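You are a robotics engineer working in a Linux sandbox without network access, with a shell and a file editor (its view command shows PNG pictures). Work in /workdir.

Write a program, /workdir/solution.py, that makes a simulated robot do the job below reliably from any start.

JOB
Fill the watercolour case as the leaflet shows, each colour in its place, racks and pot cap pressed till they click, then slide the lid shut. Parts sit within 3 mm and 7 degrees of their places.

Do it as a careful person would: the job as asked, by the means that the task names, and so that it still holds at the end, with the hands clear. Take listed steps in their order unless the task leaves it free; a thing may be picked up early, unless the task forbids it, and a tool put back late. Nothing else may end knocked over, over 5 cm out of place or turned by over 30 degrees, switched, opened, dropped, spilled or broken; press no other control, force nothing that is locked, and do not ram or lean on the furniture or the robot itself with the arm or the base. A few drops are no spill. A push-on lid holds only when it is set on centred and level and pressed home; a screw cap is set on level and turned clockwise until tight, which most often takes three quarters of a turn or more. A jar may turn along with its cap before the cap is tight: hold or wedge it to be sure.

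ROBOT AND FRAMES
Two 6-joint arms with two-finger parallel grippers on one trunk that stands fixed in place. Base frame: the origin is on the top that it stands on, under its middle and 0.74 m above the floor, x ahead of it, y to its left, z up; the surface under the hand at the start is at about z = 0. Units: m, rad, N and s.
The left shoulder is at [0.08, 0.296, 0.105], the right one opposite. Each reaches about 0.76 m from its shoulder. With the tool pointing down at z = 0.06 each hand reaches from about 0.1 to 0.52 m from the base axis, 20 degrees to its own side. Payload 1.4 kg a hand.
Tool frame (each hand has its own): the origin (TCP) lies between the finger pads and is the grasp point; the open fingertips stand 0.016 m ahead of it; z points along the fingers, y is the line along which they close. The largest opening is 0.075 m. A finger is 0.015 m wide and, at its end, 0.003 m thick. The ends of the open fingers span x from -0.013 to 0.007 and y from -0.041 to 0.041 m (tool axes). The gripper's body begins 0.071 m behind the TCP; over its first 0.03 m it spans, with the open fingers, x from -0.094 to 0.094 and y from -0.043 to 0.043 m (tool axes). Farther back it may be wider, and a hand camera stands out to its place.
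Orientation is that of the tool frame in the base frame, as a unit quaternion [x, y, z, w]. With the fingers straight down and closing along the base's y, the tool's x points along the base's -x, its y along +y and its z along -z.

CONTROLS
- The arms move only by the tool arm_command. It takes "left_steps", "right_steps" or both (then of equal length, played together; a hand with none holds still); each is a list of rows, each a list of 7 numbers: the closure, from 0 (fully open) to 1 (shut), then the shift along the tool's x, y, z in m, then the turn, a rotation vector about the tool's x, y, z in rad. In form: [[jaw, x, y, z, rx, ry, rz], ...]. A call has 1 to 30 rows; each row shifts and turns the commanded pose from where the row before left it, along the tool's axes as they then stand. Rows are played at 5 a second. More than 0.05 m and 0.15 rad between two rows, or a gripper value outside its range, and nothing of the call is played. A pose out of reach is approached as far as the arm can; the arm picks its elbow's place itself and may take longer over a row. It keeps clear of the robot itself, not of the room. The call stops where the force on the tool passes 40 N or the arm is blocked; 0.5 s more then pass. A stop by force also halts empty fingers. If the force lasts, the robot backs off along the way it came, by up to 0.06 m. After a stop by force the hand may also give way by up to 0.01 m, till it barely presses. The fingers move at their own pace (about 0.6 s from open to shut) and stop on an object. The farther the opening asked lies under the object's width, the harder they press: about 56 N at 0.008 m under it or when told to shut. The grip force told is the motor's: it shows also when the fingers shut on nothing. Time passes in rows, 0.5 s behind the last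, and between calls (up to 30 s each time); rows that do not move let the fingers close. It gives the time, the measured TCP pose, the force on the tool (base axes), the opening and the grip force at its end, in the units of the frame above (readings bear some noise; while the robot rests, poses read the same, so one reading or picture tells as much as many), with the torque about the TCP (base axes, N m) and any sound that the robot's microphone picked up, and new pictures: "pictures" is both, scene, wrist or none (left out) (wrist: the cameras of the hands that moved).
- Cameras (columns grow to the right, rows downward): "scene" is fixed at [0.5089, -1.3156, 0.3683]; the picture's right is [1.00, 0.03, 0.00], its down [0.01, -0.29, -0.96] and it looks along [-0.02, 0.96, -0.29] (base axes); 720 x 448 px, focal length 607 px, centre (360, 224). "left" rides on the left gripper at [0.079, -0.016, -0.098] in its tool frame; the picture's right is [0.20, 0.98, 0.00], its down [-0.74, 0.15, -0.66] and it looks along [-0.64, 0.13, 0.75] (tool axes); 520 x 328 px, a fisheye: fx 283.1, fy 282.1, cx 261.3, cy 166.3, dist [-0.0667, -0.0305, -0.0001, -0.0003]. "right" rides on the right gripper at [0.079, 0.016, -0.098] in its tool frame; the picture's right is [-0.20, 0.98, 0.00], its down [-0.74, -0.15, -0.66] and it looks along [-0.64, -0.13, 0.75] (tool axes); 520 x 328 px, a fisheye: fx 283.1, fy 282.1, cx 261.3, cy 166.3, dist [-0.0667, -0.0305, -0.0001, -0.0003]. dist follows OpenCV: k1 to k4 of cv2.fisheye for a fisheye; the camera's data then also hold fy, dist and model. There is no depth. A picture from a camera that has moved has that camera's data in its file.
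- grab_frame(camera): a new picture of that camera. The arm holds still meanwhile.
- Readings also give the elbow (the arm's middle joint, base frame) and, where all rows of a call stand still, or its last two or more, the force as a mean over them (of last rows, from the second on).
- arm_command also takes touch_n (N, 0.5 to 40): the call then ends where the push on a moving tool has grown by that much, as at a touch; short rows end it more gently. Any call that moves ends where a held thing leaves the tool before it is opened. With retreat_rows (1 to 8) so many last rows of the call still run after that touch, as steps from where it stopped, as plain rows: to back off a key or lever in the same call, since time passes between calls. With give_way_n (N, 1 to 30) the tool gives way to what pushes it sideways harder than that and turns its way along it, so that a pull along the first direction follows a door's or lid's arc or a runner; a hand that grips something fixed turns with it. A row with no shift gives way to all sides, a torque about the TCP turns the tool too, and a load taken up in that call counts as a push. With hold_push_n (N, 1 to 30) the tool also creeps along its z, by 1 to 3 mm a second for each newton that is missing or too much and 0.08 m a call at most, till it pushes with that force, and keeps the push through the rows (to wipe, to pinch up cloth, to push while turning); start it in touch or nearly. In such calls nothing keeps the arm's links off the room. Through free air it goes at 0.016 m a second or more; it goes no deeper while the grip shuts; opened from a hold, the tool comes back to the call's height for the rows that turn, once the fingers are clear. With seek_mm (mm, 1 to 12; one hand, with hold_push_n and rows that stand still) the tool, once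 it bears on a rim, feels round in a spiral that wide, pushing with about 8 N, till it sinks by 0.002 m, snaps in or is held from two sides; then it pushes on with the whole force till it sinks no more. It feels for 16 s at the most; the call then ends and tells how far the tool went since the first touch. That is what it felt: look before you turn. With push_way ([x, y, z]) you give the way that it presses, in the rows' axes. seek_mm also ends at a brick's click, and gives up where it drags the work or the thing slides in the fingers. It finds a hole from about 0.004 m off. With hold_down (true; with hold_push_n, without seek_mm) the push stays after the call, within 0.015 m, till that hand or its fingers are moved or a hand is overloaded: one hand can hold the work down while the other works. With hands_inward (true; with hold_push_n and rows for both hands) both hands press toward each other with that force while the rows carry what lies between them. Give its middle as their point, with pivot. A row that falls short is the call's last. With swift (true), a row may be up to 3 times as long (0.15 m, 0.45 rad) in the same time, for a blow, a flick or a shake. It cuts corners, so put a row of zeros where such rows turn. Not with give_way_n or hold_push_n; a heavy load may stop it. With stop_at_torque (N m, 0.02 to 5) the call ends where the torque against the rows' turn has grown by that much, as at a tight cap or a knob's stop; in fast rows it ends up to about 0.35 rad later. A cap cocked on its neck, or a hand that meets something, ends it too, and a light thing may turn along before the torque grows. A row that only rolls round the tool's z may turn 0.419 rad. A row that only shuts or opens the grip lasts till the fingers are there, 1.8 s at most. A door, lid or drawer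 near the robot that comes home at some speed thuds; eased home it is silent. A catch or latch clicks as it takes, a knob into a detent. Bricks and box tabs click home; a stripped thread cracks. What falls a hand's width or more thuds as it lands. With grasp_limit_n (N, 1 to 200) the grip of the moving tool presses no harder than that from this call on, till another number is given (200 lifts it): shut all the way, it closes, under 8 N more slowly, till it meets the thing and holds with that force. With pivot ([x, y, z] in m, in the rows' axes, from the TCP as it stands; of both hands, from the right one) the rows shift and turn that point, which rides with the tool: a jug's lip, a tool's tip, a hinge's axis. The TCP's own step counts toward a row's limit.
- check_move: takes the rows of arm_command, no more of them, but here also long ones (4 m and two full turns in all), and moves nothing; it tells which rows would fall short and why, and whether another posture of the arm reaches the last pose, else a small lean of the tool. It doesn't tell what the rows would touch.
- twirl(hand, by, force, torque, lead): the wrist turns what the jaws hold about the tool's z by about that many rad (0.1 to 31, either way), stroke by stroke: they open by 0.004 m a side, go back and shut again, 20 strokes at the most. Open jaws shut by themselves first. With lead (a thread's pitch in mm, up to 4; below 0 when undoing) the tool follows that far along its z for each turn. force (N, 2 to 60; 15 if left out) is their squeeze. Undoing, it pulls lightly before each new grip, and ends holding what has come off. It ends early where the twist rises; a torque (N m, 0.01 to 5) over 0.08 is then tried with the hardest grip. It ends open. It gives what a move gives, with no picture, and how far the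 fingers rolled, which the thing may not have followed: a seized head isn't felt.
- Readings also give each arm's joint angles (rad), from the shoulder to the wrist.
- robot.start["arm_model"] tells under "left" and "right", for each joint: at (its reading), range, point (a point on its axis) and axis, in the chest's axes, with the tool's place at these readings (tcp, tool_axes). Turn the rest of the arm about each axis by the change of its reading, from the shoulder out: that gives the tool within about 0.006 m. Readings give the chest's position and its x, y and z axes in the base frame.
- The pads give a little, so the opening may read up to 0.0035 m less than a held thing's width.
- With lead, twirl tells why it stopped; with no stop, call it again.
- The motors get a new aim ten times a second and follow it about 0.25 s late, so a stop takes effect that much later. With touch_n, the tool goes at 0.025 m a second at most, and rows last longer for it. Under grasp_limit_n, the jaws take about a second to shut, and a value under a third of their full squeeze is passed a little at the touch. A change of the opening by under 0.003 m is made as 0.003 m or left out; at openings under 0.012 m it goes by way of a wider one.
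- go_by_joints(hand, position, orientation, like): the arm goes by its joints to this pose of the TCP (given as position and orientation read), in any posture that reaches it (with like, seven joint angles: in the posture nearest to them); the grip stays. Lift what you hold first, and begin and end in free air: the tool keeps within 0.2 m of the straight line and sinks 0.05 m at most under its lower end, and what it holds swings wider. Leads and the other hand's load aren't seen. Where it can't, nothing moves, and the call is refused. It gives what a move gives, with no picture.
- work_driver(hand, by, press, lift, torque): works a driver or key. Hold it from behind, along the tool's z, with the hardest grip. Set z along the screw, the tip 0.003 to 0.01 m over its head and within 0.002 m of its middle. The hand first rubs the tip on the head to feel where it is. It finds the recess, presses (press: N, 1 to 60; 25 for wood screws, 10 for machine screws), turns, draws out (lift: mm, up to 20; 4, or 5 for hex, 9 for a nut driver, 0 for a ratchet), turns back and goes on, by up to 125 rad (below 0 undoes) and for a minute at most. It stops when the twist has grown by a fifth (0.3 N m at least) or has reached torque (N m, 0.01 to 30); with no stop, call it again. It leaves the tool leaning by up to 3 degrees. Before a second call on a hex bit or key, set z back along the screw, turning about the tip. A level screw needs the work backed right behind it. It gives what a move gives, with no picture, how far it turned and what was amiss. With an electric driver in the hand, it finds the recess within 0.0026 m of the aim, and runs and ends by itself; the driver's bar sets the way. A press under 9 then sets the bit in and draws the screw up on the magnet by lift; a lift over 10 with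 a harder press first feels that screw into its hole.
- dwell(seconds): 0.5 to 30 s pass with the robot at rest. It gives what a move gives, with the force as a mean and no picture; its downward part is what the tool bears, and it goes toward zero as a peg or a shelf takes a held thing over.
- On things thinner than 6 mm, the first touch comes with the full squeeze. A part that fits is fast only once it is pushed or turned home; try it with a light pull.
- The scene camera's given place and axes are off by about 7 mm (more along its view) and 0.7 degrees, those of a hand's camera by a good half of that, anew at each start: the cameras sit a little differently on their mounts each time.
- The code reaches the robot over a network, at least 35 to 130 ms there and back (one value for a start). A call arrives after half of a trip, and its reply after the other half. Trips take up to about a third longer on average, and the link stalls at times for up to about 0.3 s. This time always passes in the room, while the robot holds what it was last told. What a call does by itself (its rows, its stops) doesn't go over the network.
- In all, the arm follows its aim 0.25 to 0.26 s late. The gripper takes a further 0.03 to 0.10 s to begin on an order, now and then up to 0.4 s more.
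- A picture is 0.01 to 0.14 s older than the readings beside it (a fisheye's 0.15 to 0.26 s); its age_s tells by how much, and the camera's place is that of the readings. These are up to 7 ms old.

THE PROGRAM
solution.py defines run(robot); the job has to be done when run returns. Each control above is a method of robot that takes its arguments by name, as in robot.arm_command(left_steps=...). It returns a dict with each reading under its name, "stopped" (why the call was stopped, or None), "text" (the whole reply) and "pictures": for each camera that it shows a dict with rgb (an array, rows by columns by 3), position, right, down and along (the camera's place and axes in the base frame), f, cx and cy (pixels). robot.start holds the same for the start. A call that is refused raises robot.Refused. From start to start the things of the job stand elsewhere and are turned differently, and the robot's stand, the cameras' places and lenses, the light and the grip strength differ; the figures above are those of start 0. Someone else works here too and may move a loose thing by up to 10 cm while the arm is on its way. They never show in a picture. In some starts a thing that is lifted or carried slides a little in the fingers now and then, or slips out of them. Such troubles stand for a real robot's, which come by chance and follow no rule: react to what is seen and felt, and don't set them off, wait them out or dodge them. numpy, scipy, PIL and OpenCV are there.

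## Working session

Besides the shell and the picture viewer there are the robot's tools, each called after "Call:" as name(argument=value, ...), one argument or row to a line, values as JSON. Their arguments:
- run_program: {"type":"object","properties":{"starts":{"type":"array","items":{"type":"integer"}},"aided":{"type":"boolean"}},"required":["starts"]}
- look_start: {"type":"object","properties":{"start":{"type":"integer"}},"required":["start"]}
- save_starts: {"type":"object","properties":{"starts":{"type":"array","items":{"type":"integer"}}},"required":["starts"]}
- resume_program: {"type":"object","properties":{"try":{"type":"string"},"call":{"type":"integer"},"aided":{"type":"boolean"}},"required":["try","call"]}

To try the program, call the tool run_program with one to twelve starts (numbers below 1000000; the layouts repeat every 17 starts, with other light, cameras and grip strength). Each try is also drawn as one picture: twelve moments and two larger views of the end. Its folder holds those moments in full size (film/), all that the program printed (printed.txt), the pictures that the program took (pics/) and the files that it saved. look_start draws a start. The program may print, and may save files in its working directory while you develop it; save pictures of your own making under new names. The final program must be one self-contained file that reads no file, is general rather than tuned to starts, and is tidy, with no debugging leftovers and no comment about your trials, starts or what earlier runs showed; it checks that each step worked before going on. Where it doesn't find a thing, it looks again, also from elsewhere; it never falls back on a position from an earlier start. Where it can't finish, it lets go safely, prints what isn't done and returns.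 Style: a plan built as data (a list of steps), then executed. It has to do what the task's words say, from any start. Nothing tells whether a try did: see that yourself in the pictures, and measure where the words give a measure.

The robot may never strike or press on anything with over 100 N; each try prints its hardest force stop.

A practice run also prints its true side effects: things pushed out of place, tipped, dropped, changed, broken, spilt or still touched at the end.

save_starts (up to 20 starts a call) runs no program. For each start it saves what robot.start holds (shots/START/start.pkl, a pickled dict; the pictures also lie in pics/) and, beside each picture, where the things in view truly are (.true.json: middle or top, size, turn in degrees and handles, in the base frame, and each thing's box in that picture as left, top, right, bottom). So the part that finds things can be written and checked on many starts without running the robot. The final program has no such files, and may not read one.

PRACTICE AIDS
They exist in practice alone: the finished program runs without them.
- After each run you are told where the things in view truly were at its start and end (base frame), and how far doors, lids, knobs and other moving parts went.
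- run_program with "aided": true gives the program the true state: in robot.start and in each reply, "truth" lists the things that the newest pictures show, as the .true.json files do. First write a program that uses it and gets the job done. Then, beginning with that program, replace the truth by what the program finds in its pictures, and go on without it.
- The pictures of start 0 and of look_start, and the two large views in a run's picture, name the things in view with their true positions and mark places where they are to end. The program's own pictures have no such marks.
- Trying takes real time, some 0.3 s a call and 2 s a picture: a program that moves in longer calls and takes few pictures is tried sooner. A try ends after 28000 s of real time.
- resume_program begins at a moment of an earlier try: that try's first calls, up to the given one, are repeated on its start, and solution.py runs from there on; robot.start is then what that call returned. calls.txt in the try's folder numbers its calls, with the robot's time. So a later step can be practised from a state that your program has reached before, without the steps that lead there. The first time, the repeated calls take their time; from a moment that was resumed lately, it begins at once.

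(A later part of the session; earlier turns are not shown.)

View /workdir/pics/a.png

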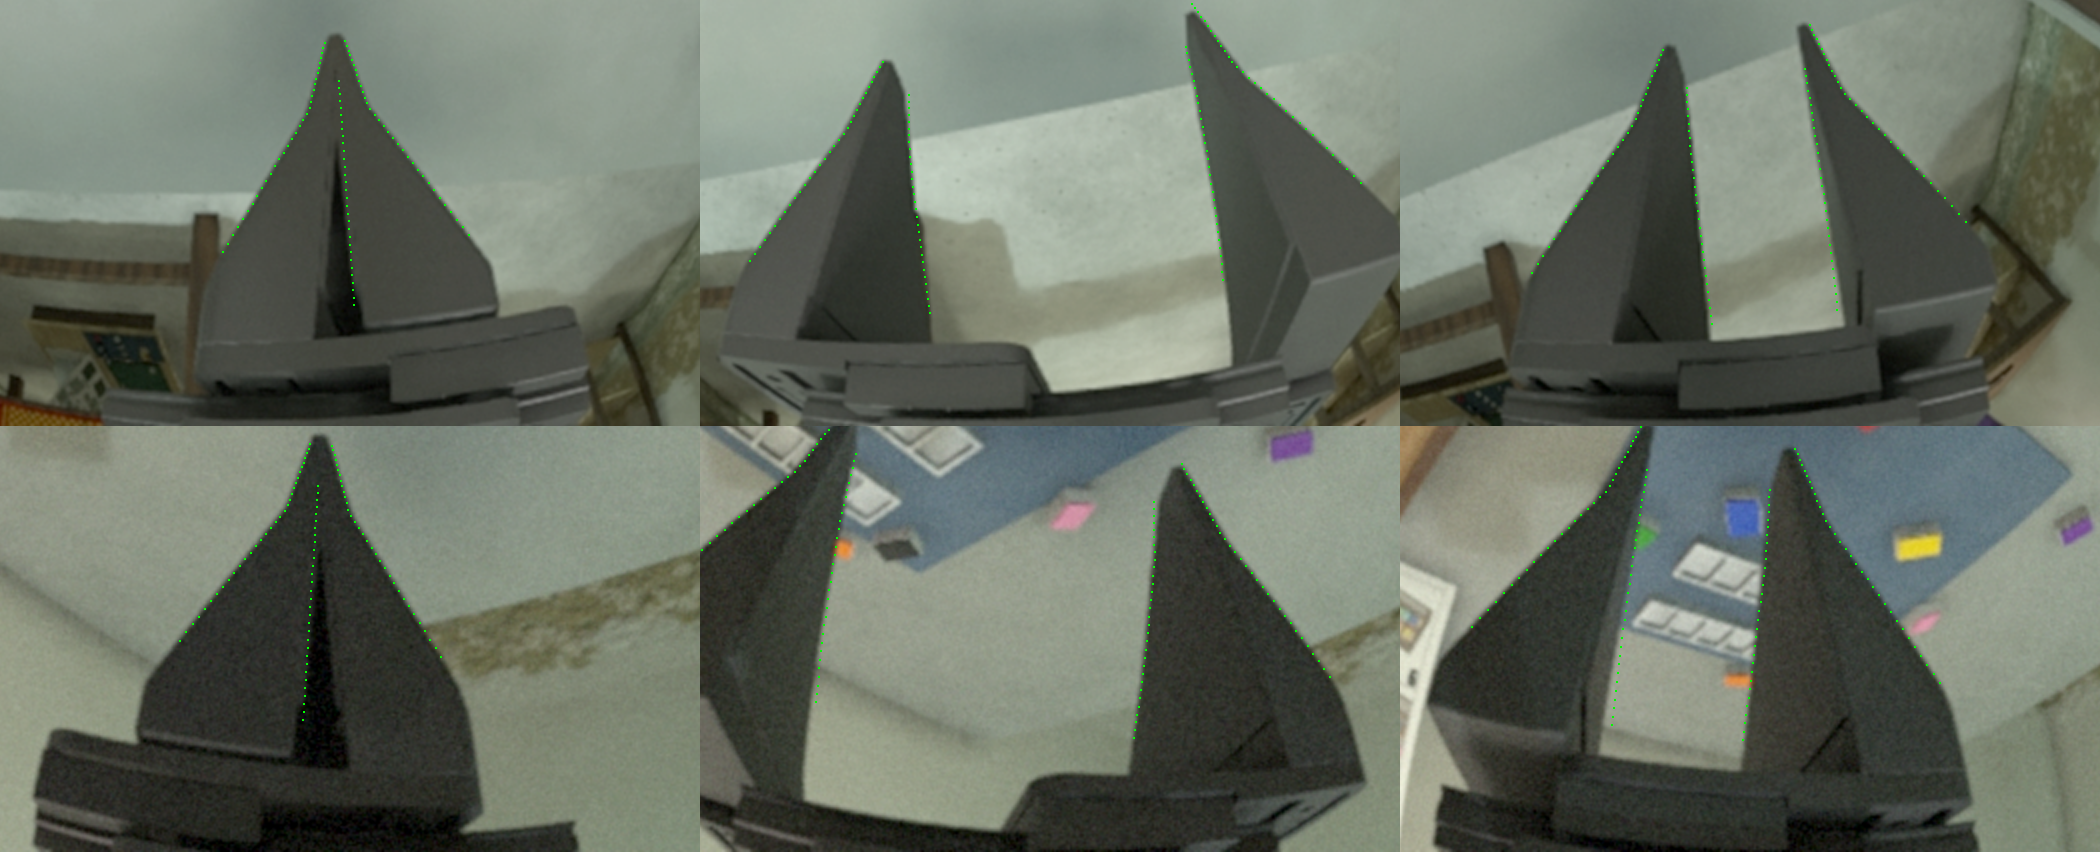

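```bash
cd /workdir && python3 - <<'E'
s=open('dbg.py').read()
s=s[:s.index('def bundle(')]+'''def bundle(groups,make,P,names,reaches=(5,3,3,2,2,2),prior=3.,start=2):
    """groups: dicts T0,T,spread,items=[(view,blocked,paint,extra)] sharing one pose. make(P,extra)->wire_of. Refines P[names] (mm)."""
    P=dict(P);n_=len(names)
    for it,reach in enumerate(reaches):
        H=np.eye(n_)/prior**2;g=np.zeros(n_);sq=[];sc=[];keep=[]
        for G in groups:
            T=G.setdefault('T',G['T0']);spread=G['spread']
            A=np.diag(1/np.square(spread)) if np.ndim(spread)==1 else np.linalg.inv(spread)
            a=-A@between(G['T0'],T);B=np.zeros((6,n_))
            for v,blocked,paint,extra in G['items']:
                e=apply(inv(T),v.eye);w=make(P,extra)(e,T[2,:3]);pts=apply(T,w[:,:3]);px=v.project(pts)
                bl=v.blocked if blocked is None else blocked
                sl=np.stack([v.project(pts+1e-5*k)-px for k in np.eye(3)],2)/1e-5
                t=unit(np.einsum('nij,nj->ni',sl,w[:,3:6]@T[:3,:3].T));n=t[:,::-1]*(1,-1);ac=np.einsum('ni,nij->nj',n,sl)
                J=np.c_[ac,np.cross(pts-T[:3,3],ac)];K=[]
                for nm in names:
                    w2=make({**P,nm:P[nm]+1e-4},extra)(e,T[2,:3])
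                    K.append((ac*(apply(T,w2[:,:3])-pts)).sum(1)/1e-4 if len(w2)==len(w) else 0*J[:,0])
                K=np.array(K).T;sees=v.sees(px,bl)
                if sees.sum()<4: continue
                o,s=edge_strength(v,px,n,w[:,6],reach+1,bl,paint);s=s*np.exp(-.5*(o/(reach/2.))**2);b=s.argmax(1);r=np.arange(len(b));W=s[r,b]*sees/.5**2;o=o[r,b]
                A=A+J.T@(J*W[:,None]);B+=J.T@(K*W[:,None]);a+=J.T@(W*o);H+=K.T@(K*W[:,None]);g+=K.T@(W*o);sq.append((W@o**2,W.sum()));sc.append(W.sum()*.25/sees.sum())
            H-=B.T@np.linalg.solve(A,B);g-=B.T@np.linalg.solve(A,a);keep.append((G,A,B,a))
        d=np.linalg.solve(H,g)*(it>=start)
        for nm,x in zip(names,d): P[nm]+=x
        for G,A,B,a in keep: G['T']=nudge(G['T'],np.linalg.solve(A,a-B@d))
    print('rms px %.2f score %.2f n %d'%(np.sqrt(np.sum(sq,0)[0]/np.sum(sq,0)[1]),np.mean(sc),len(sc)),' '.join('%s=%.2f(%.2f)'%(n,P[n],s) for n,s in zip(names,np.sqrt(np.diag(np.linalg.inv(H))))))
    return P
'''
open('dbg.py','w').write(s)
E
cat > t2.py <<'E'
from dbg import *
def make(P,gap):
    O=np.array([[P['x0'],P['y0'],-45],[P['x1'],P['y1'],P['z1']],[7,P['y2'],15.],[7,2,16],[7,0,16],[P['xa'],0,5],[P['xb'],0,-33]])
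    def f(eye,up):
        ws=[]
        for sign in(1,-1):
            pts=(O+(0,gap/MM/2,0))*(1,sign,1)
            for i,st in ((0,2.1),(1,2.1),(3,.5),(5,2.7)):
                if i==5 and (gap<.02 or sign*eye[1]>gap/2-.012): continue
                ws.append(edge(*pts[i:i+2][::sign],DARK,st))
        return np.vstack(ws)
    return f
P=dict(x0=7,y0=21.6,x1=7,y1=6.5,z1=-10,y2=2.6,xa=-10.5,xb=-38.5)
groups=[]
for s in (0,3,8,9,10,13):
  D,arms,views,truth=dataset(s)
  for a in arms.values():
    vs=[v for v in views if v.arm is a][:9]
    if len(vs)<3: continue
    for v in vs: v.T=a.nominal_mount
    groups.append(dict(T0=np.eye(4),spread=[.004]*3+[.012]*3,items=[(v,v.off_lens,None,v.gap) for v in vs],name=(s,a.name)))
P=bundle(groups,make,P,list(P),(24,16,8,5,3,3,2,2,2,2),start=4)
for G in groups: print(G['name'],between(np.eye(4),G['T'])*1000)
ims=[]
for G in groups[1:3]:
  for v,_,_,gap in G['items'][:3]:
    im=canvas(v,3);overlay(im,v,make(P,gap),G['T'],3);ims.append(im[300:850,430:1130])
sheet(ims,3)
E
python3 t2.py
```

```text
rms px 0.55 score 0.79 n 67 x0=7.67(0.25) y0=20.41(0.05) x1=7.36(0.12) y1=6.37(0.03) z1=-10.80(0.12) y2=1.97(0.02) xa=-16.58(0.16) xb=-41.67(0.34)
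(0, 'right') [-2.9136  2.7055 -3.0071  0.7415 -1.2079  9.5332]
(3, 'right') [-0.2513 -1.3046 -2.6525  4.14    1.2506  1.0712]
(8, 'left') [ 8.326  -3.8403 -7.5673 -0.7493  0.2786  2.8114]
(8, 'right') [ 0.1886 -0.971  -2.1631  2.1866 -2.6256  6.5868]
(9, 'left') [ -2.9906   5.1121  -1.6155 -11.737   -4.0001  -1.7622]
(9, 'right') [-1.546  -0.1075 -0.7005  3.1853  0.806   7.1851]
(10, 'right') [-0.0453 -0.115  -3.7785 -0.8477  5.8658  2.8596]
(13, 'left') [ 4.4787 -4.0559 -3.9322 11.5456 -1.0197  0.1347]
(13, 'right') [ 2.8433  3.465  -6.7919  4.5714  3.5094  3.6878]
```

View /workdir/pics/a.png

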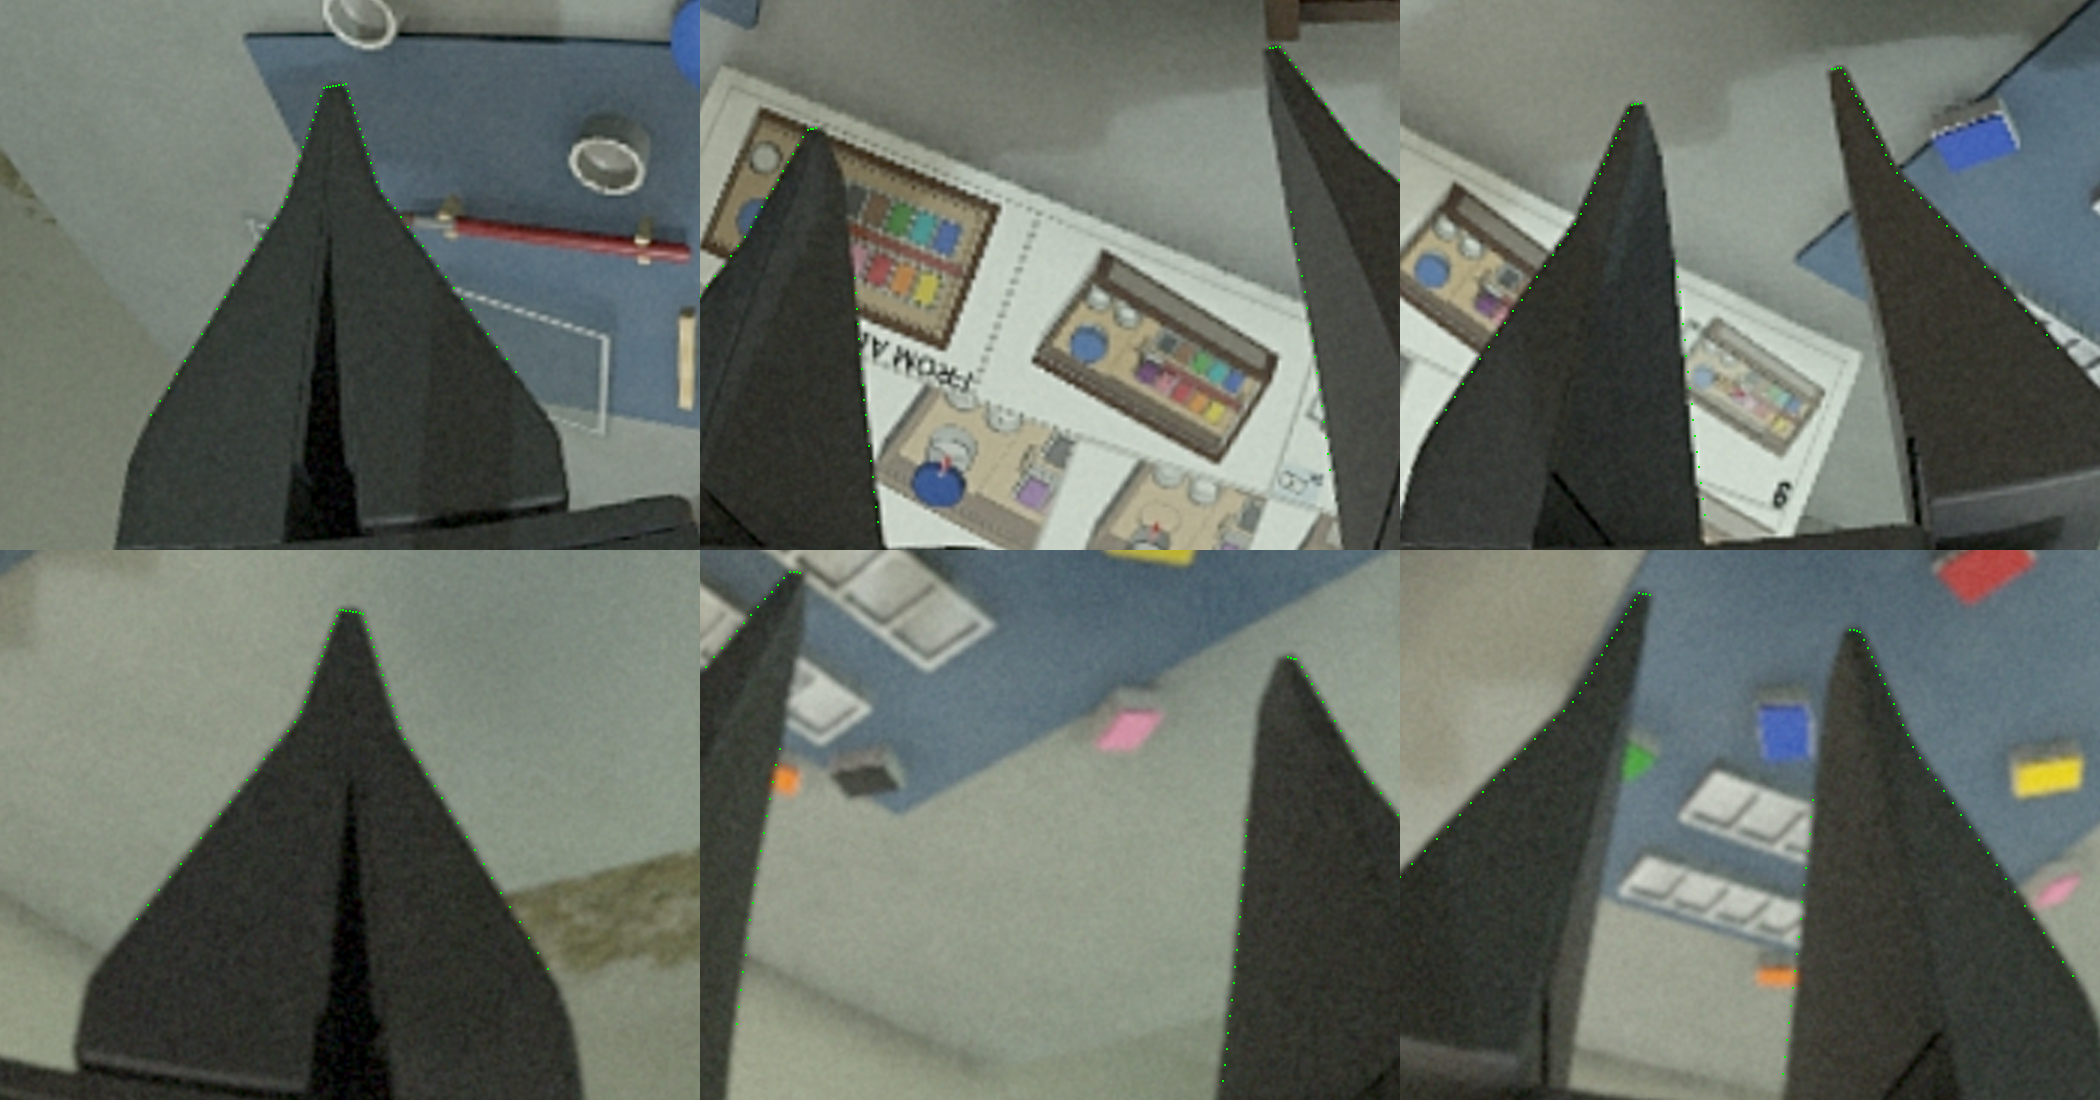

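```bash
cd /workdir && python3 - <<'E'
s=open('src/b_vision.py').read()
a=s.index("# A finger's outline in mm");b=s.index("def finger_hulls")
s=s[:a]+'''# A finger's outline in mm from its pad: down the outer front edge, over the tip, up the back of the pad.
FINGER_EDGES = np.array([[[7.7, 20.4, -45], [7.4, 6.4, -10.8]], [[7.4, 6.4, -10.8], [7, 2, 15]],
                         [[7, 2, 16], [7, 0, 16]], [[-16.6, 0, 5], [-41.7, 0, -33]]])


def finger_wire(gap, eye):
    wires = []
    for sign in (1, -1):
        pad_shown = gap > 0.02 and sign * eye[1] < gap / 2 - 0.012
        for ends, step in zip(FINGER_EDGES[:3 + pad_shown], (2.1, 2.1, 0.5, 2.7)):
            wires.append(edge(*((ends + (0, gap / MM / 2, 0)) * (1, sign, 1))[::sign], DARK, step))
    return np.vstack(wires)


'''+s[b:]
open('src/b_vision.py','w').write(s)
E
cat > src/e_calibration.py <<'E'


# ---------------------------------------------------------------- calibration

JOINT_NOISE = 0.001 * np.array([2, 2, 2, 3, 3, 3])
FIT_NOISE = np.diag([0.0003] * 3 + [0.0015] * 3) ** 2


@dataclass(eq=False)
class Landmark:
    """A thing that stands level on the table."""
    T: np.ndarray
    outline: object
    wire: object
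    doubt: tuple = (0.04, 0.04, 0.1)


def both_parts(turn):
    """A turn applied to the shift and to the rotation of a nudge."""
    return np.kron(np.eye(2), turn[:3, :3])


class Calibration:
    """Least squares for the arms' errors and the landmarks' places from fits in many pictures."""

    def __init__(self, arms):
        self.arms, self.landmarks, self.guesses, self.sightings = arms, [], [], {}
        self.doubt = np.tile(ERROR_DOUBT, len(arms))
        self.covariance = np.diag(self.doubt ** 2)

    def add(self, landmark):
        self.landmarks.append(landmark)
        self.guesses.append(landmark.T)
        self.doubt = np.r_[self.doubt, landmark.doubt]
        self.covariance = block_diag(self.covariance, np.diag(np.square(landmark.doubt)))
        return landmark

    def model(self, view, landmark):
        """Where a landmark (None: the tool) should be, how the unknowns nudge it in the picture, and the noise."""
        T = view.tool if landmark is None else landmark.T
        J, noise = np.zeros((6, len(self.doubt))), FIT_NOISE
        own = J[:, len(ERROR_DOUBT) * self.arms.index(view.arm):]
        camera = pose(view.eye, view.tool[:3, :3])
        own[:, MOUNT] = -np.c_[np.vstack([camera[:3, :3], np.zeros((3, 3))]), twists([camera] * 3, range(3), T[:3, 3])]
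        if landmark is not None:
            joints = jacobian(view.arm.root, view.motor, T[:3, 3])
            own[:, OFFSETS], own[:, SAG] = -joints, -joints[:, 1:4] * levers(view.motor)
            first = len(ERROR_DOUBT) * len(self.arms) + 3 * self.landmarks.index(landmark)
            J[:, first:first + 3] = np.eye(6)[:, [0, 1, 5]]
            noise = noise + (joints * JOINT_NOISE ** 2) @ joints.T
        return T, J, noise

    def sight(self, view, landmark, coarse=False):
        """Fit a landmark (None: the fingers) in a picture, as far from its place as the doubt allows."""
        T, J, noise = self.model(view, landmark)
        spread = J @ self.covariance @ J.T + noise
        pixels = view.focal[0] * np.sqrt(np.trace(spread[:3, :3])) / norm(T[:3, 3] - view.eye)
        reaches = [r for r in (40, 24, 14, 8) if r < 3 * pixels] + [5, 3, 2]
        if landmark is None:
            found = fit(view, lambda eye, up: finger_wire(view.gap, eye), T, 4 * spread, reaches, blocked=view.off_lens)
        elif coarse:
            found = fit(view, landmark.outline, T, 4 * spread, reaches[:-1])
        else:
            found = fit(view, landmark.wire, T, 4 * spread, reaches)
        self.sightings.pop((view, landmark), None)
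        if found.count >= 25 and found.score > 0.4:
            turn = both_parts(view.T)
            self.sightings[view, landmark] = inv(view.T) @ found.T, turn.T @ found.info @ turn * (0.01 if coarse else 0.1)
        return found

    def solve(self, rounds=4):
        for _ in range(rounds):
            moved = [between(guess, landmark.T)[[0, 1, 5]] for guess, landmark in zip(self.guesses, self.landmarks)]
            H = np.diag(self.doubt ** -2)
            g = -H @ np.concatenate([arm.errors for arm in self.arms] + moved)
            self.misfits = {}
            for (view, landmark), (seen, info) in self.sightings.items():
                view.arm.locate(view)
                T, J, noise = self.model(view, landmark)
                turn = both_parts(view.T)
                info = turn @ info @ turn.T
                weight, miss = np.linalg.solve(np.eye(6) + info @ noise, info), between(T, view.T @ seen)
                doubt = J @ self.covariance @ J.T
                misfit = self.misfits[view, landmark] = miss @ np.linalg.solve(np.eye(6) + weight @ doubt, weight) @ miss
                weight /= 1 + (misfit / 20) ** 2
                H, g = H + J.T @ weight @ J, g + J.T @ weight @ miss
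            self.covariance = np.linalg.inv(H)
            steps = np.split(self.covariance @ g, np.cumsum([len(ERROR_DOUBT)] * len(self.arms) + [3] * len(self.landmarks)))
            for arm, step in zip(self.arms, steps):
                arm.errors = arm.errors + step
            for landmark, step in zip(self.landmarks, steps[len(self.arms):]):
                landmark.T = nudge(landmark.T, np.r_[step[:2], 0, 0, 0, step[2]])
E
sed -i 's/^from scipy.optimize import linear_sum_assignment/from scipy.linalg import block_diag\nfrom scipy.optimize import linear_sum_assignment/' src/a_geometry.py
./build.sh
cat > t3.py <<'E'
from dbg import *
def calibrated(s,verbose=False):
    D,arms,views,truth=dataset(s);C=Calibration(list(arms.values()))
    tc=[t for t in truth if t['name']=='watercolour case'][0];Tc=flat(*tc['centre'][:2],tc['yaw']*DEG)
    B=[C.add(Landmark(D['bench']@p,board_outline,board_wire)) for p in BOARD_PLACES]
    case=C.add(Landmark(Tc,case_outline,case_wire,(.001,.001,.01)))
    for a in arms.values():
        for v in [v for v in views if v.arm is a][:6]:
            a.locate(v);C.sight(v,None);C.solve(1)
    for v in views:
        v.arm.locate(v);v.blocked=v.off_lens|v.cover([apply(v.tool,h) for h in finger_hulls(v.gap)],3)
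    for coarse in(1,1,0,0):
        for v in views:
            v.arm.locate(v)
            for L in B+[case]: C.sight(v,L,coarse)
        C.solve(5)
    for v in views: v.arm.locate(v)
    return D,arms,views,truth,C
if __name__=='__main__':
  for s in map(int,sys.argv[1:]):
    t=time.time();D,arms,views,truth,C=calibrated(s);print('---',s,round(time.time()-t,1),[fmt(L.T) for L in C.landmarks],fmt(inv(C.landmarks[0].T)@C.landmarks[1].T))
    for i,a in enumerate(C.arms):
        if any(v.arm is a for v in views): print(a.name,np.round(a.errors*1000,1),'\n  +-',np.round(np.sqrt(np.diag(C.covariance))[15*i:15*i+15]*1000,1))
    print([('F' if L is None else 'LRC'[C.landmarks.index(L)])+str(views.index(v))+':%d'%m for (v,L),m in C.misfits.items()])
  ims=[]
  for v in views[:20]:
    im=canvas(v,.8)
    for L in C.landmarks: overlay(im,v,L.wire,L.T,.8)
    ims.append(im)
  sheet(ims,5)
E
python3 t3.py 0 3 9 10 13 8
```

```text
--- 0 2.4 ['(189.7 -111.1 0.0 y44.1 t0.0)', '(650.0 -517.7 0.0 y44.0 t0.0)', '(392.2 -316.5 0.0 y70.3 t0.0)'] (47.6 -612.3 0.0 y-0.0 t0.0)
right [-28.   33.2 -50.9  56.2  56.3   0.2 -40.7  12.8  18.8   3.1  -3.2   3.5   3.8  -2.1  -8.9] 
  +- [ 3.2  5.6  8.2  2.8  1.5  3.7  9.7 26.5 24.   0.3  0.4  0.4  1.2  1.4  3.4]
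['F0:0', 'F1:1', 'F2:16', 'F3:0', 'F4:1', 'F5:10', 'R0:1', 'C0:1', 'C1:0', 'R4:3', 'R5:1', 'R6:1', 'C6:0', 'R7:11', 'C7:5', 'R8:4', 'C8:13', 'L9:7', 'R9:34', 'C9:4', 'R10:30', 'C10:4', 'L11:4', 'R11:7', 'C11:5', 'L12:2', 'R12:5', 'C12:3', 'L13:0', 'R13:8', 'C13:5', 'L14:4', 'L15:5', 'L16:28']
--- 3 2.1 ['(226.5 -85.3 0.0 y41.8 t0.0)', '(666.3 -512.3 0.0 y44.6 t0.0)', '(377.6 -386.9 0.0 y79.7 t0.0)'] (43.4 -611.5 0.0 y2.8 t0.0)
right [ -1.8   9.1 -23.4  14.    0.8 -29.2 -23.   13.8  28.8   1.2   0.8   2.3  -2.8  -4.5  -2.8] 
  +- [ 3.2  6.1  8.3  2.8  1.4  3.6  9.7 25.7 23.7  0.2  0.4  0.3  1.   1.2  3.3]
['F0:0', 'F1:0', 'F2:15', 'F3:0', 'F4:0', 'F5:12', 'R0:4', 'C0:4', 'L1:3', 'R1:2', 'C1:3', 'L2:2', 'R2:3', 'C2:2', 'L3:3', 'L4:8', 'R4:3', 'L5:4', 'C5:5', 'L6:4', 'L7:13', 'R8:12', 'C8:1', 'R9:1', 'C9:0', 'R10:0', 'C10:1', 'R11:0', 'C11:2', 'C12:4', 'C13:0', 'R14:8', 'C14:6', 'R15:12', 'C15:4']
--- 9 3.0 ['(333.2 545.0 0.0 y1.2 t0.0)', '(351.9 -67.9 0.0 y1.9 t0.0)', '(344.2 251.1 0.0 y32.4 t0.0)'] (5.5 -613.2 0.0 y0.6 t0.0)
left [ 26.6  20.2 -26.   87.1  20.6  52.7  -1.5  -9.3 -11.7   3.5  -3.3   0.6  12.7   0.9   8.4] 
  +- [ 2.7  5.5  9.   2.9  1.7  3.8 11.4 29.5 29.5  0.3  0.4  0.4  1.3  1.4  3.4]
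right [ 58.9 -10.5 -33.4   7.  -53.1 -41.8  17.2  -3.7   0.3   2.1  -1.    0.3  -3.3   0.1 -11.4] 
  +- [ 2.8  8.   9.9  4.4  2.6  6.1 18.8 29.6 30.   0.4  0.5  0.5  2.   2.3  4.6]
['F0:0', 'F1:2', 'F2:10', 'F3:0', 'F4:2', 'F5:6', 'F15:0', 'F16:1', 'F17:7', 'F18:0', 'L0:3', 'C0:1', 'L1:2', 'L2:7', 'L3:10', 'L4:4', 'C4:155', 'L5:3', 'R5:12', 'L6:2', 'R6:7', 'C6:13', 'L7:3', 'R7:3', 'C7:18', 'L8:5', 'R8:4', 'C8:13', 'L9:8', 'R9:3', 'C9:18', 'R10:4', 'R11:11', 'R12:11', 'R13:12', 'C13:2', 'L14:1', 'C14:31', 'R15:92', 'C15:0', 'R16:7', 'C16:4', 'L17:5', 'R17:10', 'C17:10', 'R18:1', 'C18:13']
--- 10 2.3 ['(225.3 -79.3 0.0 y45.0 t0.0)', '(644.2 -491.3 0.0 y44.4 t0.0)', '(374.3 -371.0 0.0 y58.8 t0.0)'] (5.3 -587.6 0.0 y-0.5 t0.0)
right [ -5.8  15.  -34.6  30.6  26.3  57.7 -30.8  27.3   1.8   1.1  -0.1   4.    2.7  -7.   -5.6] 
  +- [ 3.3  5.4  8.1  2.6  1.5  3.6  9.  26.3 23.4  0.3  0.4  0.3  1.   1.3  3.3]
['F0:0', 'F1:1', 'F2:14', 'F3:0', 'F4:1', 'F5:12', 'L0:5', 'R0:3', 'C0:9', 'L1:0', 'R1:5', 'C1:4', 'R2:7', 'C2:2', 'L3:1', 'R3:1', 'C3:2', 'L4:6', 'R4:0', 'C4:1', 'L5:13', 'R5:4', 'C5:10', 'L6:2', 'C6:0', 'L7:5', 'L8:9', 'L9:1', 'R10:1', 'C10:4', 'R11:0', 'R12:1', 'C12:2', 'R13:2', 'C15:8', 'R16:9', 'C16:9']
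--- 13 3.0 ['(361.0 429.3 0.0 y-1.0 t0.0)', '(354.3 -178.9 0.0 y-0.8 t0.0)', '(207.8 97.8 0.0 y-156.3 t0.0)'] (4.3 -608.2 0.0 y0.3 t0.0)
left [-19.3  -5.6 -15.8   0.9  13.9  56.5  15.1 -13.8  16.7  -4.    3.4   3.4 -11.4   0.6   4.8] 
  +- [ 2.2  5.8  8.5  2.8  1.7  3.6 10.  27.1 26.   0.2  0.4  0.3  1.2  1.4  3.2]
right [ 29.4 -12.2 -25.1  19.  -59.2  22.3  53.1  -3.9  -4.3  -2.1  -4.2   6.8  -3.3  -4.9  -6.3] 
  +- [ 3.   6.5  9.   3.5  2.3  5.4 20.1 29.6 29.9  0.3  0.4  0.4  1.8  1.9  3.7]
['F0:1', 'F1:2', 'F2:13', 'F3:0', 'F4:1', 'F5:10', 'F16:0', 'F17:0', 'F18:11', 'F19:0', 'F20:0', 'L0:3', 'C0:3', 'L1:5', 'L2:8', 'L3:7', 'L4:1', 'L5:2', 'R5:1', 'C5:3', 'L6:7', 'R6:5', 'C6:0', 'R7:18', 'C7:0', 'R8:3', 'R9:7', 'C9:1', 'R10:3', 'R11:2', 'C11:2', 'R12:1', 'C12:1', 'L13:14', 'R13:10', 'C13:5', 'R14:4', 'C14:11', 'L15:4', 'R16:36', 'C16:5', 'L17:0', 'R17:3', 'C17:0', 'L18:1', 'R18:10', 'C18:3', 'R19:3', 'C19:3', 'C20:9']
--- 8 3.4 ['(357.8 503.3 0.0 y1.0 t0.0)', '(353.6 -76.4 0.0 y-0.6 t0.0)', '(343.3 200.1 0.0 y164.5 t0.0)'] (-14.5 -579.5 0.0 y-1.6 t0.0)
left [-17.6  18.5 -41.2  24.8  17.6  -9.5 -10.   -7.3   6.8  -7.5   3.8   7.2  -1.3  -3.4   0.1] 
  +- [ 3.2  4.8  8.5  2.5  1.6  3.8 10.  29.  29.   0.2  0.4  0.3  1.2  1.3  3.3]
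right [-26.1  39.9 -62.   91.  -14.   94.3  -9.6  -7.8   0.5  -0.1   0.9   1.8   3.4   2.6  -4.2] 
  +- [ 3.7  8.7  9.9  4.1  2.7  7.9 24.2 29.6 29.9  0.4  0.5  0.5  1.7  2.   4.6]
['F0:1', 'F1:1', 'F2:12', 'F3:0', 'F4:1', 'F5:13', 'F16:5', 'F17:0', 'F18:13', 'F19:1', 'L0:5', 'L1:8', 'L2:1', 'C2:2', 'L3:6', 'L4:13', 'L5:1', 'R5:52', 'C5:13', 'L6:5', 'R6:3', 'C6:1', 'L7:0', 'R7:2', 'C7:1', 'L8:2', 'R8:2', 'C8:3', 'L9:7', 'R9:4', 'C9:3', 'L10:9', 'R10:3', 'C10:4', 'R11:16', 'R12:9', 'R13:3', 'R14:4', 'L15:9', 'R15:7', 'C15:6', 'R16:49', 'C16:2', 'L17:3', 'R17:7', 'C17:3', 'L18:0', 'R18:8', 'C18:3', 'R19:5', 'C19:0']
```

View /workdir/pics/a.png

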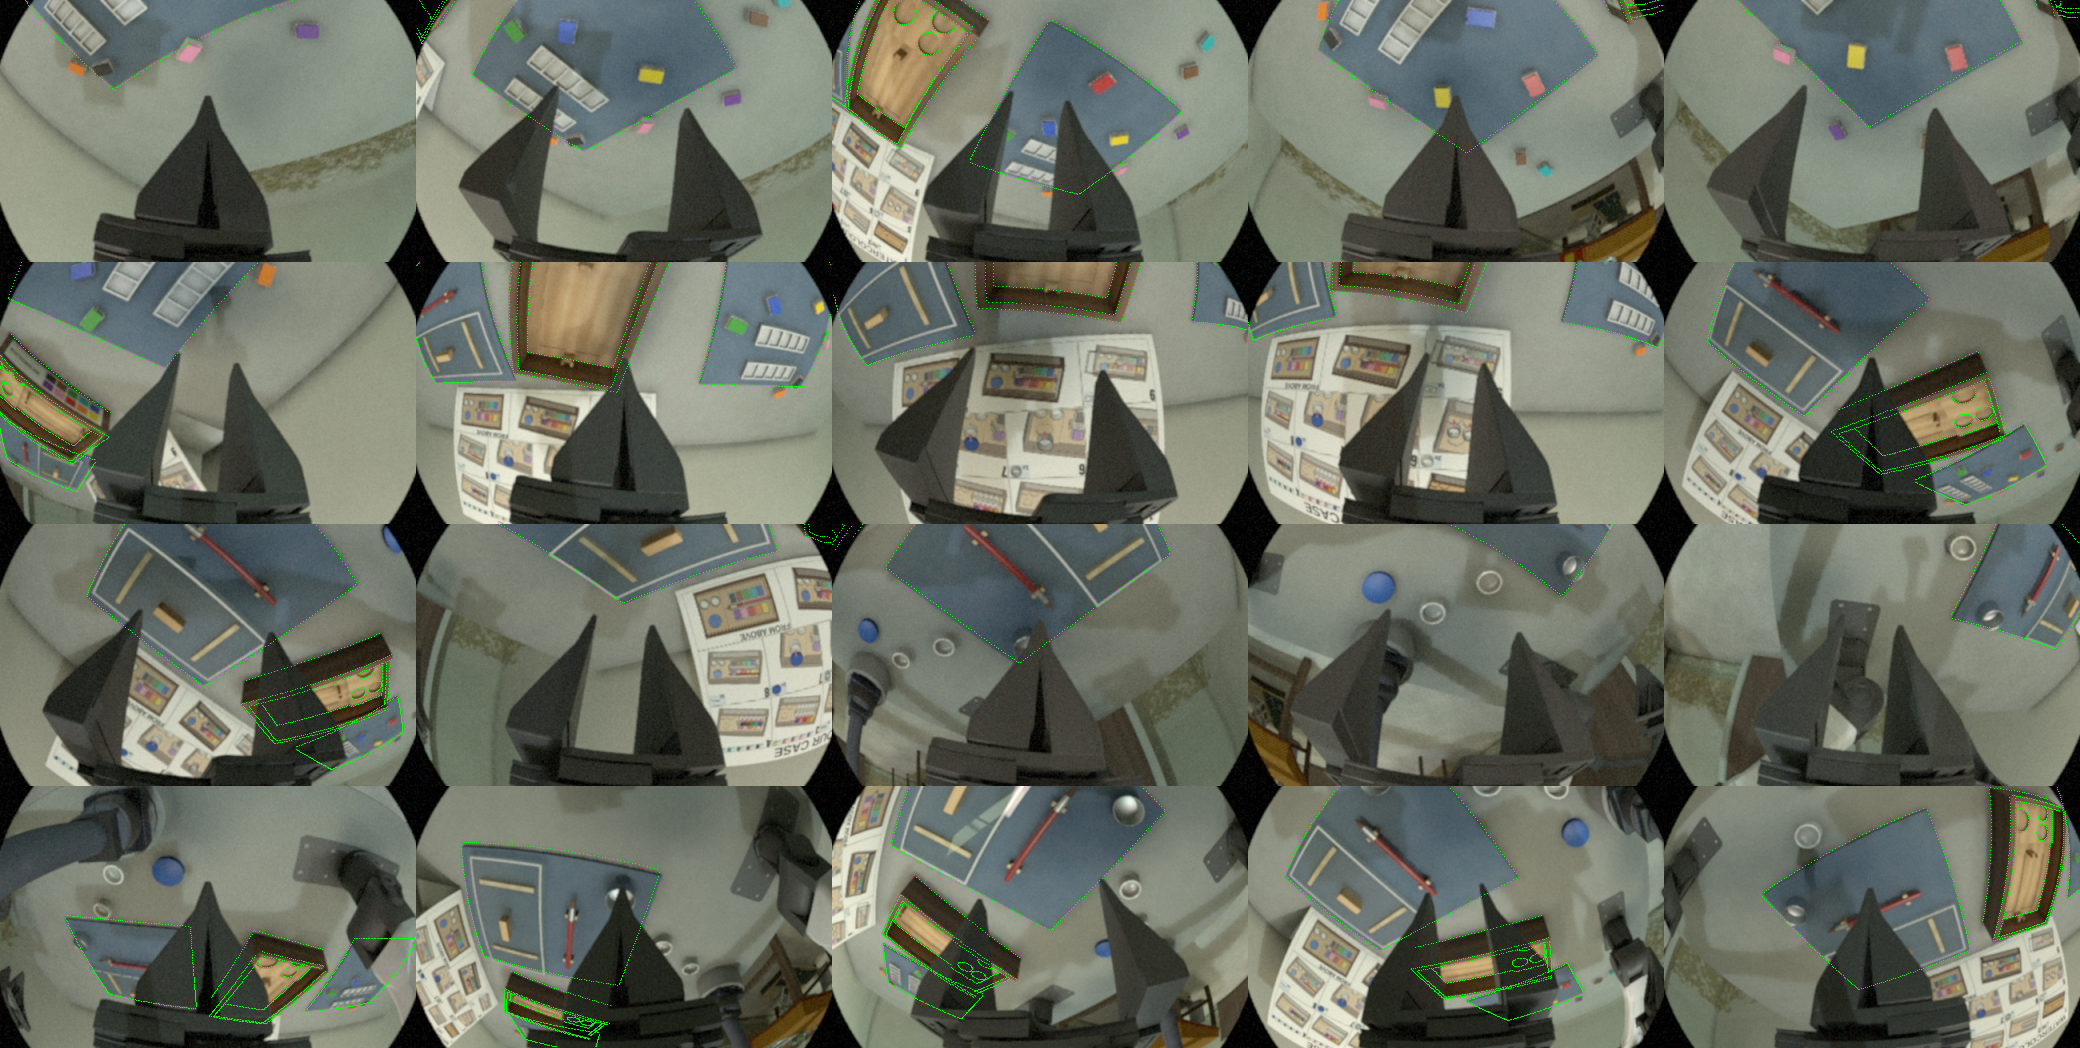

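```bash
cd /workdir && cat > t4.py <<'E'
from t3 import *
S={s:calibrated(s) for s in (0,3,8,9,10,13)}
def make(P,_):
    def f(eye,up):
        w=silhouette(P['a'],P['b'],P['z0'],P['h'],eye,DARK,5.01);w[w[:,2]>.003,6]=ANY;return w
    return f
for k in (0,1):
  groups=[]
  for s,(D,arms,views,truth,C) in S.items():
    for v in views:
        L=C.landmarks[k]
        if (v,L) in C.sightings and C.misfits[v,L]<20:
            T,J,N=C.model(v,L);groups.append(dict(T0=T,spread=N,items=[(v,None,None,None)]))
  bundle(groups,make,dict(a=155,b=132.5,h=6,z0=0),['a','b','h','z0'],start=1)
def make(P,_): return lambda e,u: loop(np.array([[0,P['w'],P['z0']],[0,-P['w'],P['z0']],[P['b'],-P['w'],P['t']],[P['b'],P['w'],P['t']]]),BRIGHT,8.01)
groups=[]
for s,(D,arms,views,truth,C) in S.items():
    groups.append(dict(T0=D['bench'],spread=[.04,.04,.0002,.001,.001,.1],items=[(v,None,None,None) for v in views]))
P=bundle(groups,make,dict(w=212.5,z0=0,b=143,t=266),['w','z0','b','t'],(40,30,20,14,8,5,5,3,3,3),start=5,prior=10)
for G,(s,(D,arms,views,truth,C)) in zip(groups,S.items()): print(s,fmt(G['T']),[fmt(inv(G['T'])@L.T) for L in C.landmarks[:2]])
E
python3 t4.py
python3 - <<'E'
s=open('/workdir/t2.py').read()
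s=s.replace("def make(P,gap):\n","def make(P,gap):\n    gap=gap+MM*(P['g30'] if .02<gap<.04 else 0)\n").replace("P=dict(x0=7,","P=dict(g30=0,x0=7,")
exec(s[:s.index("for G in groups: print")].replace("from dbg import *","import sys,os;os.chdir('/workdir');sys.path.insert(0,'.');from dbg import *"))
E
```

```text
rms px 0.32 score 0.78 n 59 a=156.23(0.15) b=132.15(0.14) h=5.15(0.29) z0=0.98(0.19)
rms px 0.25 score 0.85 n 68 a=156.48(0.15) b=131.91(0.12) h=5.79(0.30) z0=1.69(0.25)
rms px 0.86 score 0.60 n 61 w=211.54(0.04) z0=3.07(0.12) b=149.91(0.37) t=266.37(0.18)
0 (539.5 -225.3 0.1 y54.9 t0.2) ['(-107.9 351.8 0.8 y-10.8 t0.2)', '(-175.5 -258.6 -1.0 y-10.8 t0.2)']
3 (562.5 -149.8 -0.6 y45.6 t0.2) ['(-189.1 285.2 0.3 y-3.8 t0.2)', '(-186.2 -327.9 1.9 y-1.0 t0.2)']
8 (540.2 211.1 -0.4 y-2.7 t0.3) ['(-195.7 283.4 1.6 y3.7 t0.3)', '(-173.0 -295.9 -1.4 y2.0 t0.3)']
9 (529.0 242.4 -0.3 y2.0 t0.2) ['(-185.3 309.1 -1.0 y-0.7 t0.2)', '(-187.6 -304.1 0.7 y-0.1 t0.2)']
10 (573.5 -162.7 0.7 y45.0 t0.2) ['(-187.0 305.4 -0.1 y-0.1 t0.2)', '(-182.7 -282.2 -0.4 y-0.6 t0.2)']
13 (541.9 121.0 0.4 y-0.3 t0.3) ['(-182.5 307.3 1.0 y-0.7 t0.3)', '(-186.0 -300.9 -1.9 y-0.5 t0.3)']
rms px 0.28 score 0.91 n 67 g30=1.27(0.02) x0=7.37(0.25) y0=20.50(0.05) x1=7.19(0.12) y1=6.26(0.03) z1=-10.60(0.11) y2=1.77(0.02) xa=-17.40(0.15) xb=-42.23(0.34)
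```

```bash
cd /workdir && python3 - <<'E'
s=open('/workdir/t2.py').read()
s=s.replace("def make(P,gap):\n","def make(P,gap):\n    gap=gap+MM*(P['g0'] if gap<.002 else 0)\n").replace("P=dict(x0=7,","P=dict(g0=-2,y3=2.8,x0=7,").replace("[7,2,16]","[7,2.5,16]").replace("y3=2.8,","")
exec(s[:s.index("ims=[]\nfor G in groups[1:3]")].replace("from dbg import *","import sys,os;os.chdir('/workdir');sys.path.insert(0,'.');from dbg import *"))
print(np.mean([between(np.eye(4),G['T'])*1000 for G in groups],0))
for s in (0,3,8,9,10,13):
    D,arms,views,truth=dataset(s)
    print(s,[int(np.median(v.rgb[~v.blocked].mean(1))) for v in views],[int(np.percentile(v.rgb[~v.blocked].mean(1),99)) for v in views[5:12]],views[0].gain,views[-1].gain)
E
```

```text
rms px 0.33 score 0.89 n 67 g0=-2.03(0.03) x0=7.04(0.25) y0=21.61(0.05) x1=7.03(0.12) y1=7.44(0.03) z1=-11.10(0.11) y2=2.78(0.02) xa=-13.73(0.15) xb=-38.97(0.33)
(0, 'right') [-4.54    2.4422 -0.6003 -2.7714 -0.9215  6.6009]
(3, 'right') [-1.8305 -1.6981 -0.1638 -0.46    0.85   -3.51  ]
(8, 'left') [ 6.8838 -3.5778 -5.1894  3.3465 -0.4292  6.0037]
(8, 'right') [-1.5147 -1.3542  0.6217 -2.3036 -2.4791  3.1299]
(9, 'left') [-4.6235  5.5483  0.8865 -6.3683 -3.6238  3.2367]
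(9, 'right') [-3.2722 -0.5265  2.1258  0.1939  0.2239  4.2978]
(10, 'right') [-1.6256 -0.4586 -1.3203 -5.0906  5.4687 -1.0956]
(13, 'left') [ 3.046  -3.8131 -1.5299 14.7771 -1.6711  2.8914]
(13, 'right') [ 1.4181  3.2136 -4.4616  1.6524  2.3221  0.8883]
[-0.6732 -0.0249 -1.0701  0.3307 -0.0289  2.4937]
0 [107, 124, 104, 103, 92, 79, 84, 96, 99, 103, 108, 100, 92, 96, 96, 90, 96, 106] [140, 152, 143, 139, 182, 214, 181] [1.1116 1.     1.1276] [1.1116 1.     1.1276]
3 [89, 88, 97, 89, 96, 76, 81, 77, 85, 68, 81, 95, 108, 100, 92, 82] [189, 150, 117, 133, 122, 126, 136] [1.0961 1.     1.1031] [1.0961 1.     1.1031]
8 [104, 105, 104, 97, 90, 102, 108, 91, 113, 75, 73, 87, 64, 79, 87, 81, 75, 86, 85, 78] [138, 203, 190, 195, 168, 169, 194] [1.0551 1.     1.159 ] [1.05   1.     1.1636]
9 [110, 96, 96, 98, 106, 88, 101, 92, 81, 78, 87, 84, 77, 88, 102, 91, 90, 90, 96] [184, 206, 202, 162, 187, 136, 128] [0.9981 1.     1.1571] [1.0456 1.     1.1276]
10 [102, 95, 103, 106, 111, 108, 102, 84, 99, 101, 83, 75, 103, 93, 96, 119, 101] [203, 233, 163, 146, 209, 133, 111] [1.0451 1.     1.1691] [1.0451 1.     1.1691]
13 [109, 116, 117, 113, 92, 105, 90, 92, 99, 96, 110, 86, 83, 90, 95, 110, 95, 90, 83, 94, 88] [219, 200, 178, 162, 220, 234, 154] [1.0806 1.     1.1202] [1.2965 1.     1.011 ]
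```

```bash
cd /workdir && python3 - <<'E'
s=open('src/b_vision.py').read()
s=s.replace("""FINGER_EDGES = np.array([[[7.7, 20.4, -45], [7.4, 6.4, -10.8]], [[7.4, 6.4, -10.8], [7, 2, 15]],
                         [[7, 2, 16], [7, 0, 16]], [[-16.6, 0, 5], [-41.7, 0, -33]]])""","""FINGER_EDGES = np.array([[[7, 21.6, -45], [7, 7.45, -11.1]], [[7, 7.45, -11.1], [7, 2.8, 15]],
                         [[7, 2.5, 16], [7, 0, 16]], [[-13.7, 0, 5], [-39, 0, -33]]])""")
s=s.replace("""def finger_wire(gap, eye):
    wires = []""","""def finger_wire(gap, eye):
    wires, gap = [], gap if gap > 0.0005 else -0.002""")
s=s.replace("BOARD_SIZE, BOARD_HEIGHT = (155, 132.5), 6","BOARD_SIZE, BOARD_HEIGHT = (156.4, 132), 6")
s=s.replace("LEAFLET_WIDTH, LEAFLET_TOP = 212.5, (143, 266)","LEAFLET_WIDTH, LEAFLET_TOP = 211.5, (146, 266)")
s=s.replace("""    tip = [[7, 0, 16], [7, 2.5, 16], [-5.5, 0, 16], [-5.5, 2.5, 16]]
    knee = [[7, 0, -10], [7, 6.5, -10], [-20, 0, -10], [-20, 6.5, -10]]
    root = [[7, 0, -70], [7, 24, -70], [7, 23, -47], [-65, 0, -65], [-65, 20, -65]]""","""    tip = [[7, 0, 16], [7, 2.7, 16], [-6.5, 0, 16], [-6.5, 2.7, 16]]
    knee = [[7, 0, -11], [7, 7.5, -11], [-24.5, 0, -11], [-24.5, 7.5, -11]]
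    root = [[7, 0, -70], [7, 25, -70], [7, 23.5, -49], [-61, 0, -65], [-61, 20, -65]]""")
open('src/b_vision.py','w').write(s)
E
./build.sh; cat > t5.py <<'E'
from dbg import *
def close():
    st=pickle.load(open('shots/13/start.pkl','rb'));arms={n:Arm(Stub(st),n) for n in('left','right')};views=[]
    for n,a in arms.items():
        for e in pickle.load(open(f'runs/005_start13/log_{n}.pkl','rb')):
            if e['tag']=='pic' and e['r'] is not None and 'dist' in e['pic']:
                a.read(e['r']);v=View(e['pic']);v.arm,v.motor,v.way,v.gap=a,a.motor,a.way,a.gap;a.locate(v);views.append(v)
                v.blocked=v.off_lens|v.cover([apply(v.tool,h) for h in finger_hulls(v.gap)],4)
        vs=[v for v in views if v.arm is a];g=grey_gain(np.vstack([v.rgb for v in vs]),np.vstack([~v.blocked for v in vs]));print(g)
        for v in vs: v.balance(g)
    return arms,views
if __name__=='__main__':
    arms,views=close();ims=[]
    for i,v in enumerate(views):
        im=canvas(v,.62);cv2.putText(im,f"{i}",(5,20),0,.7,(0,255,255),2);ims.append(im)
    sheet(ims,6)
E
python3 t5.py
```

```text
[1.0746 1.     1.1139]
[1.3085 1.     1.0122]
```

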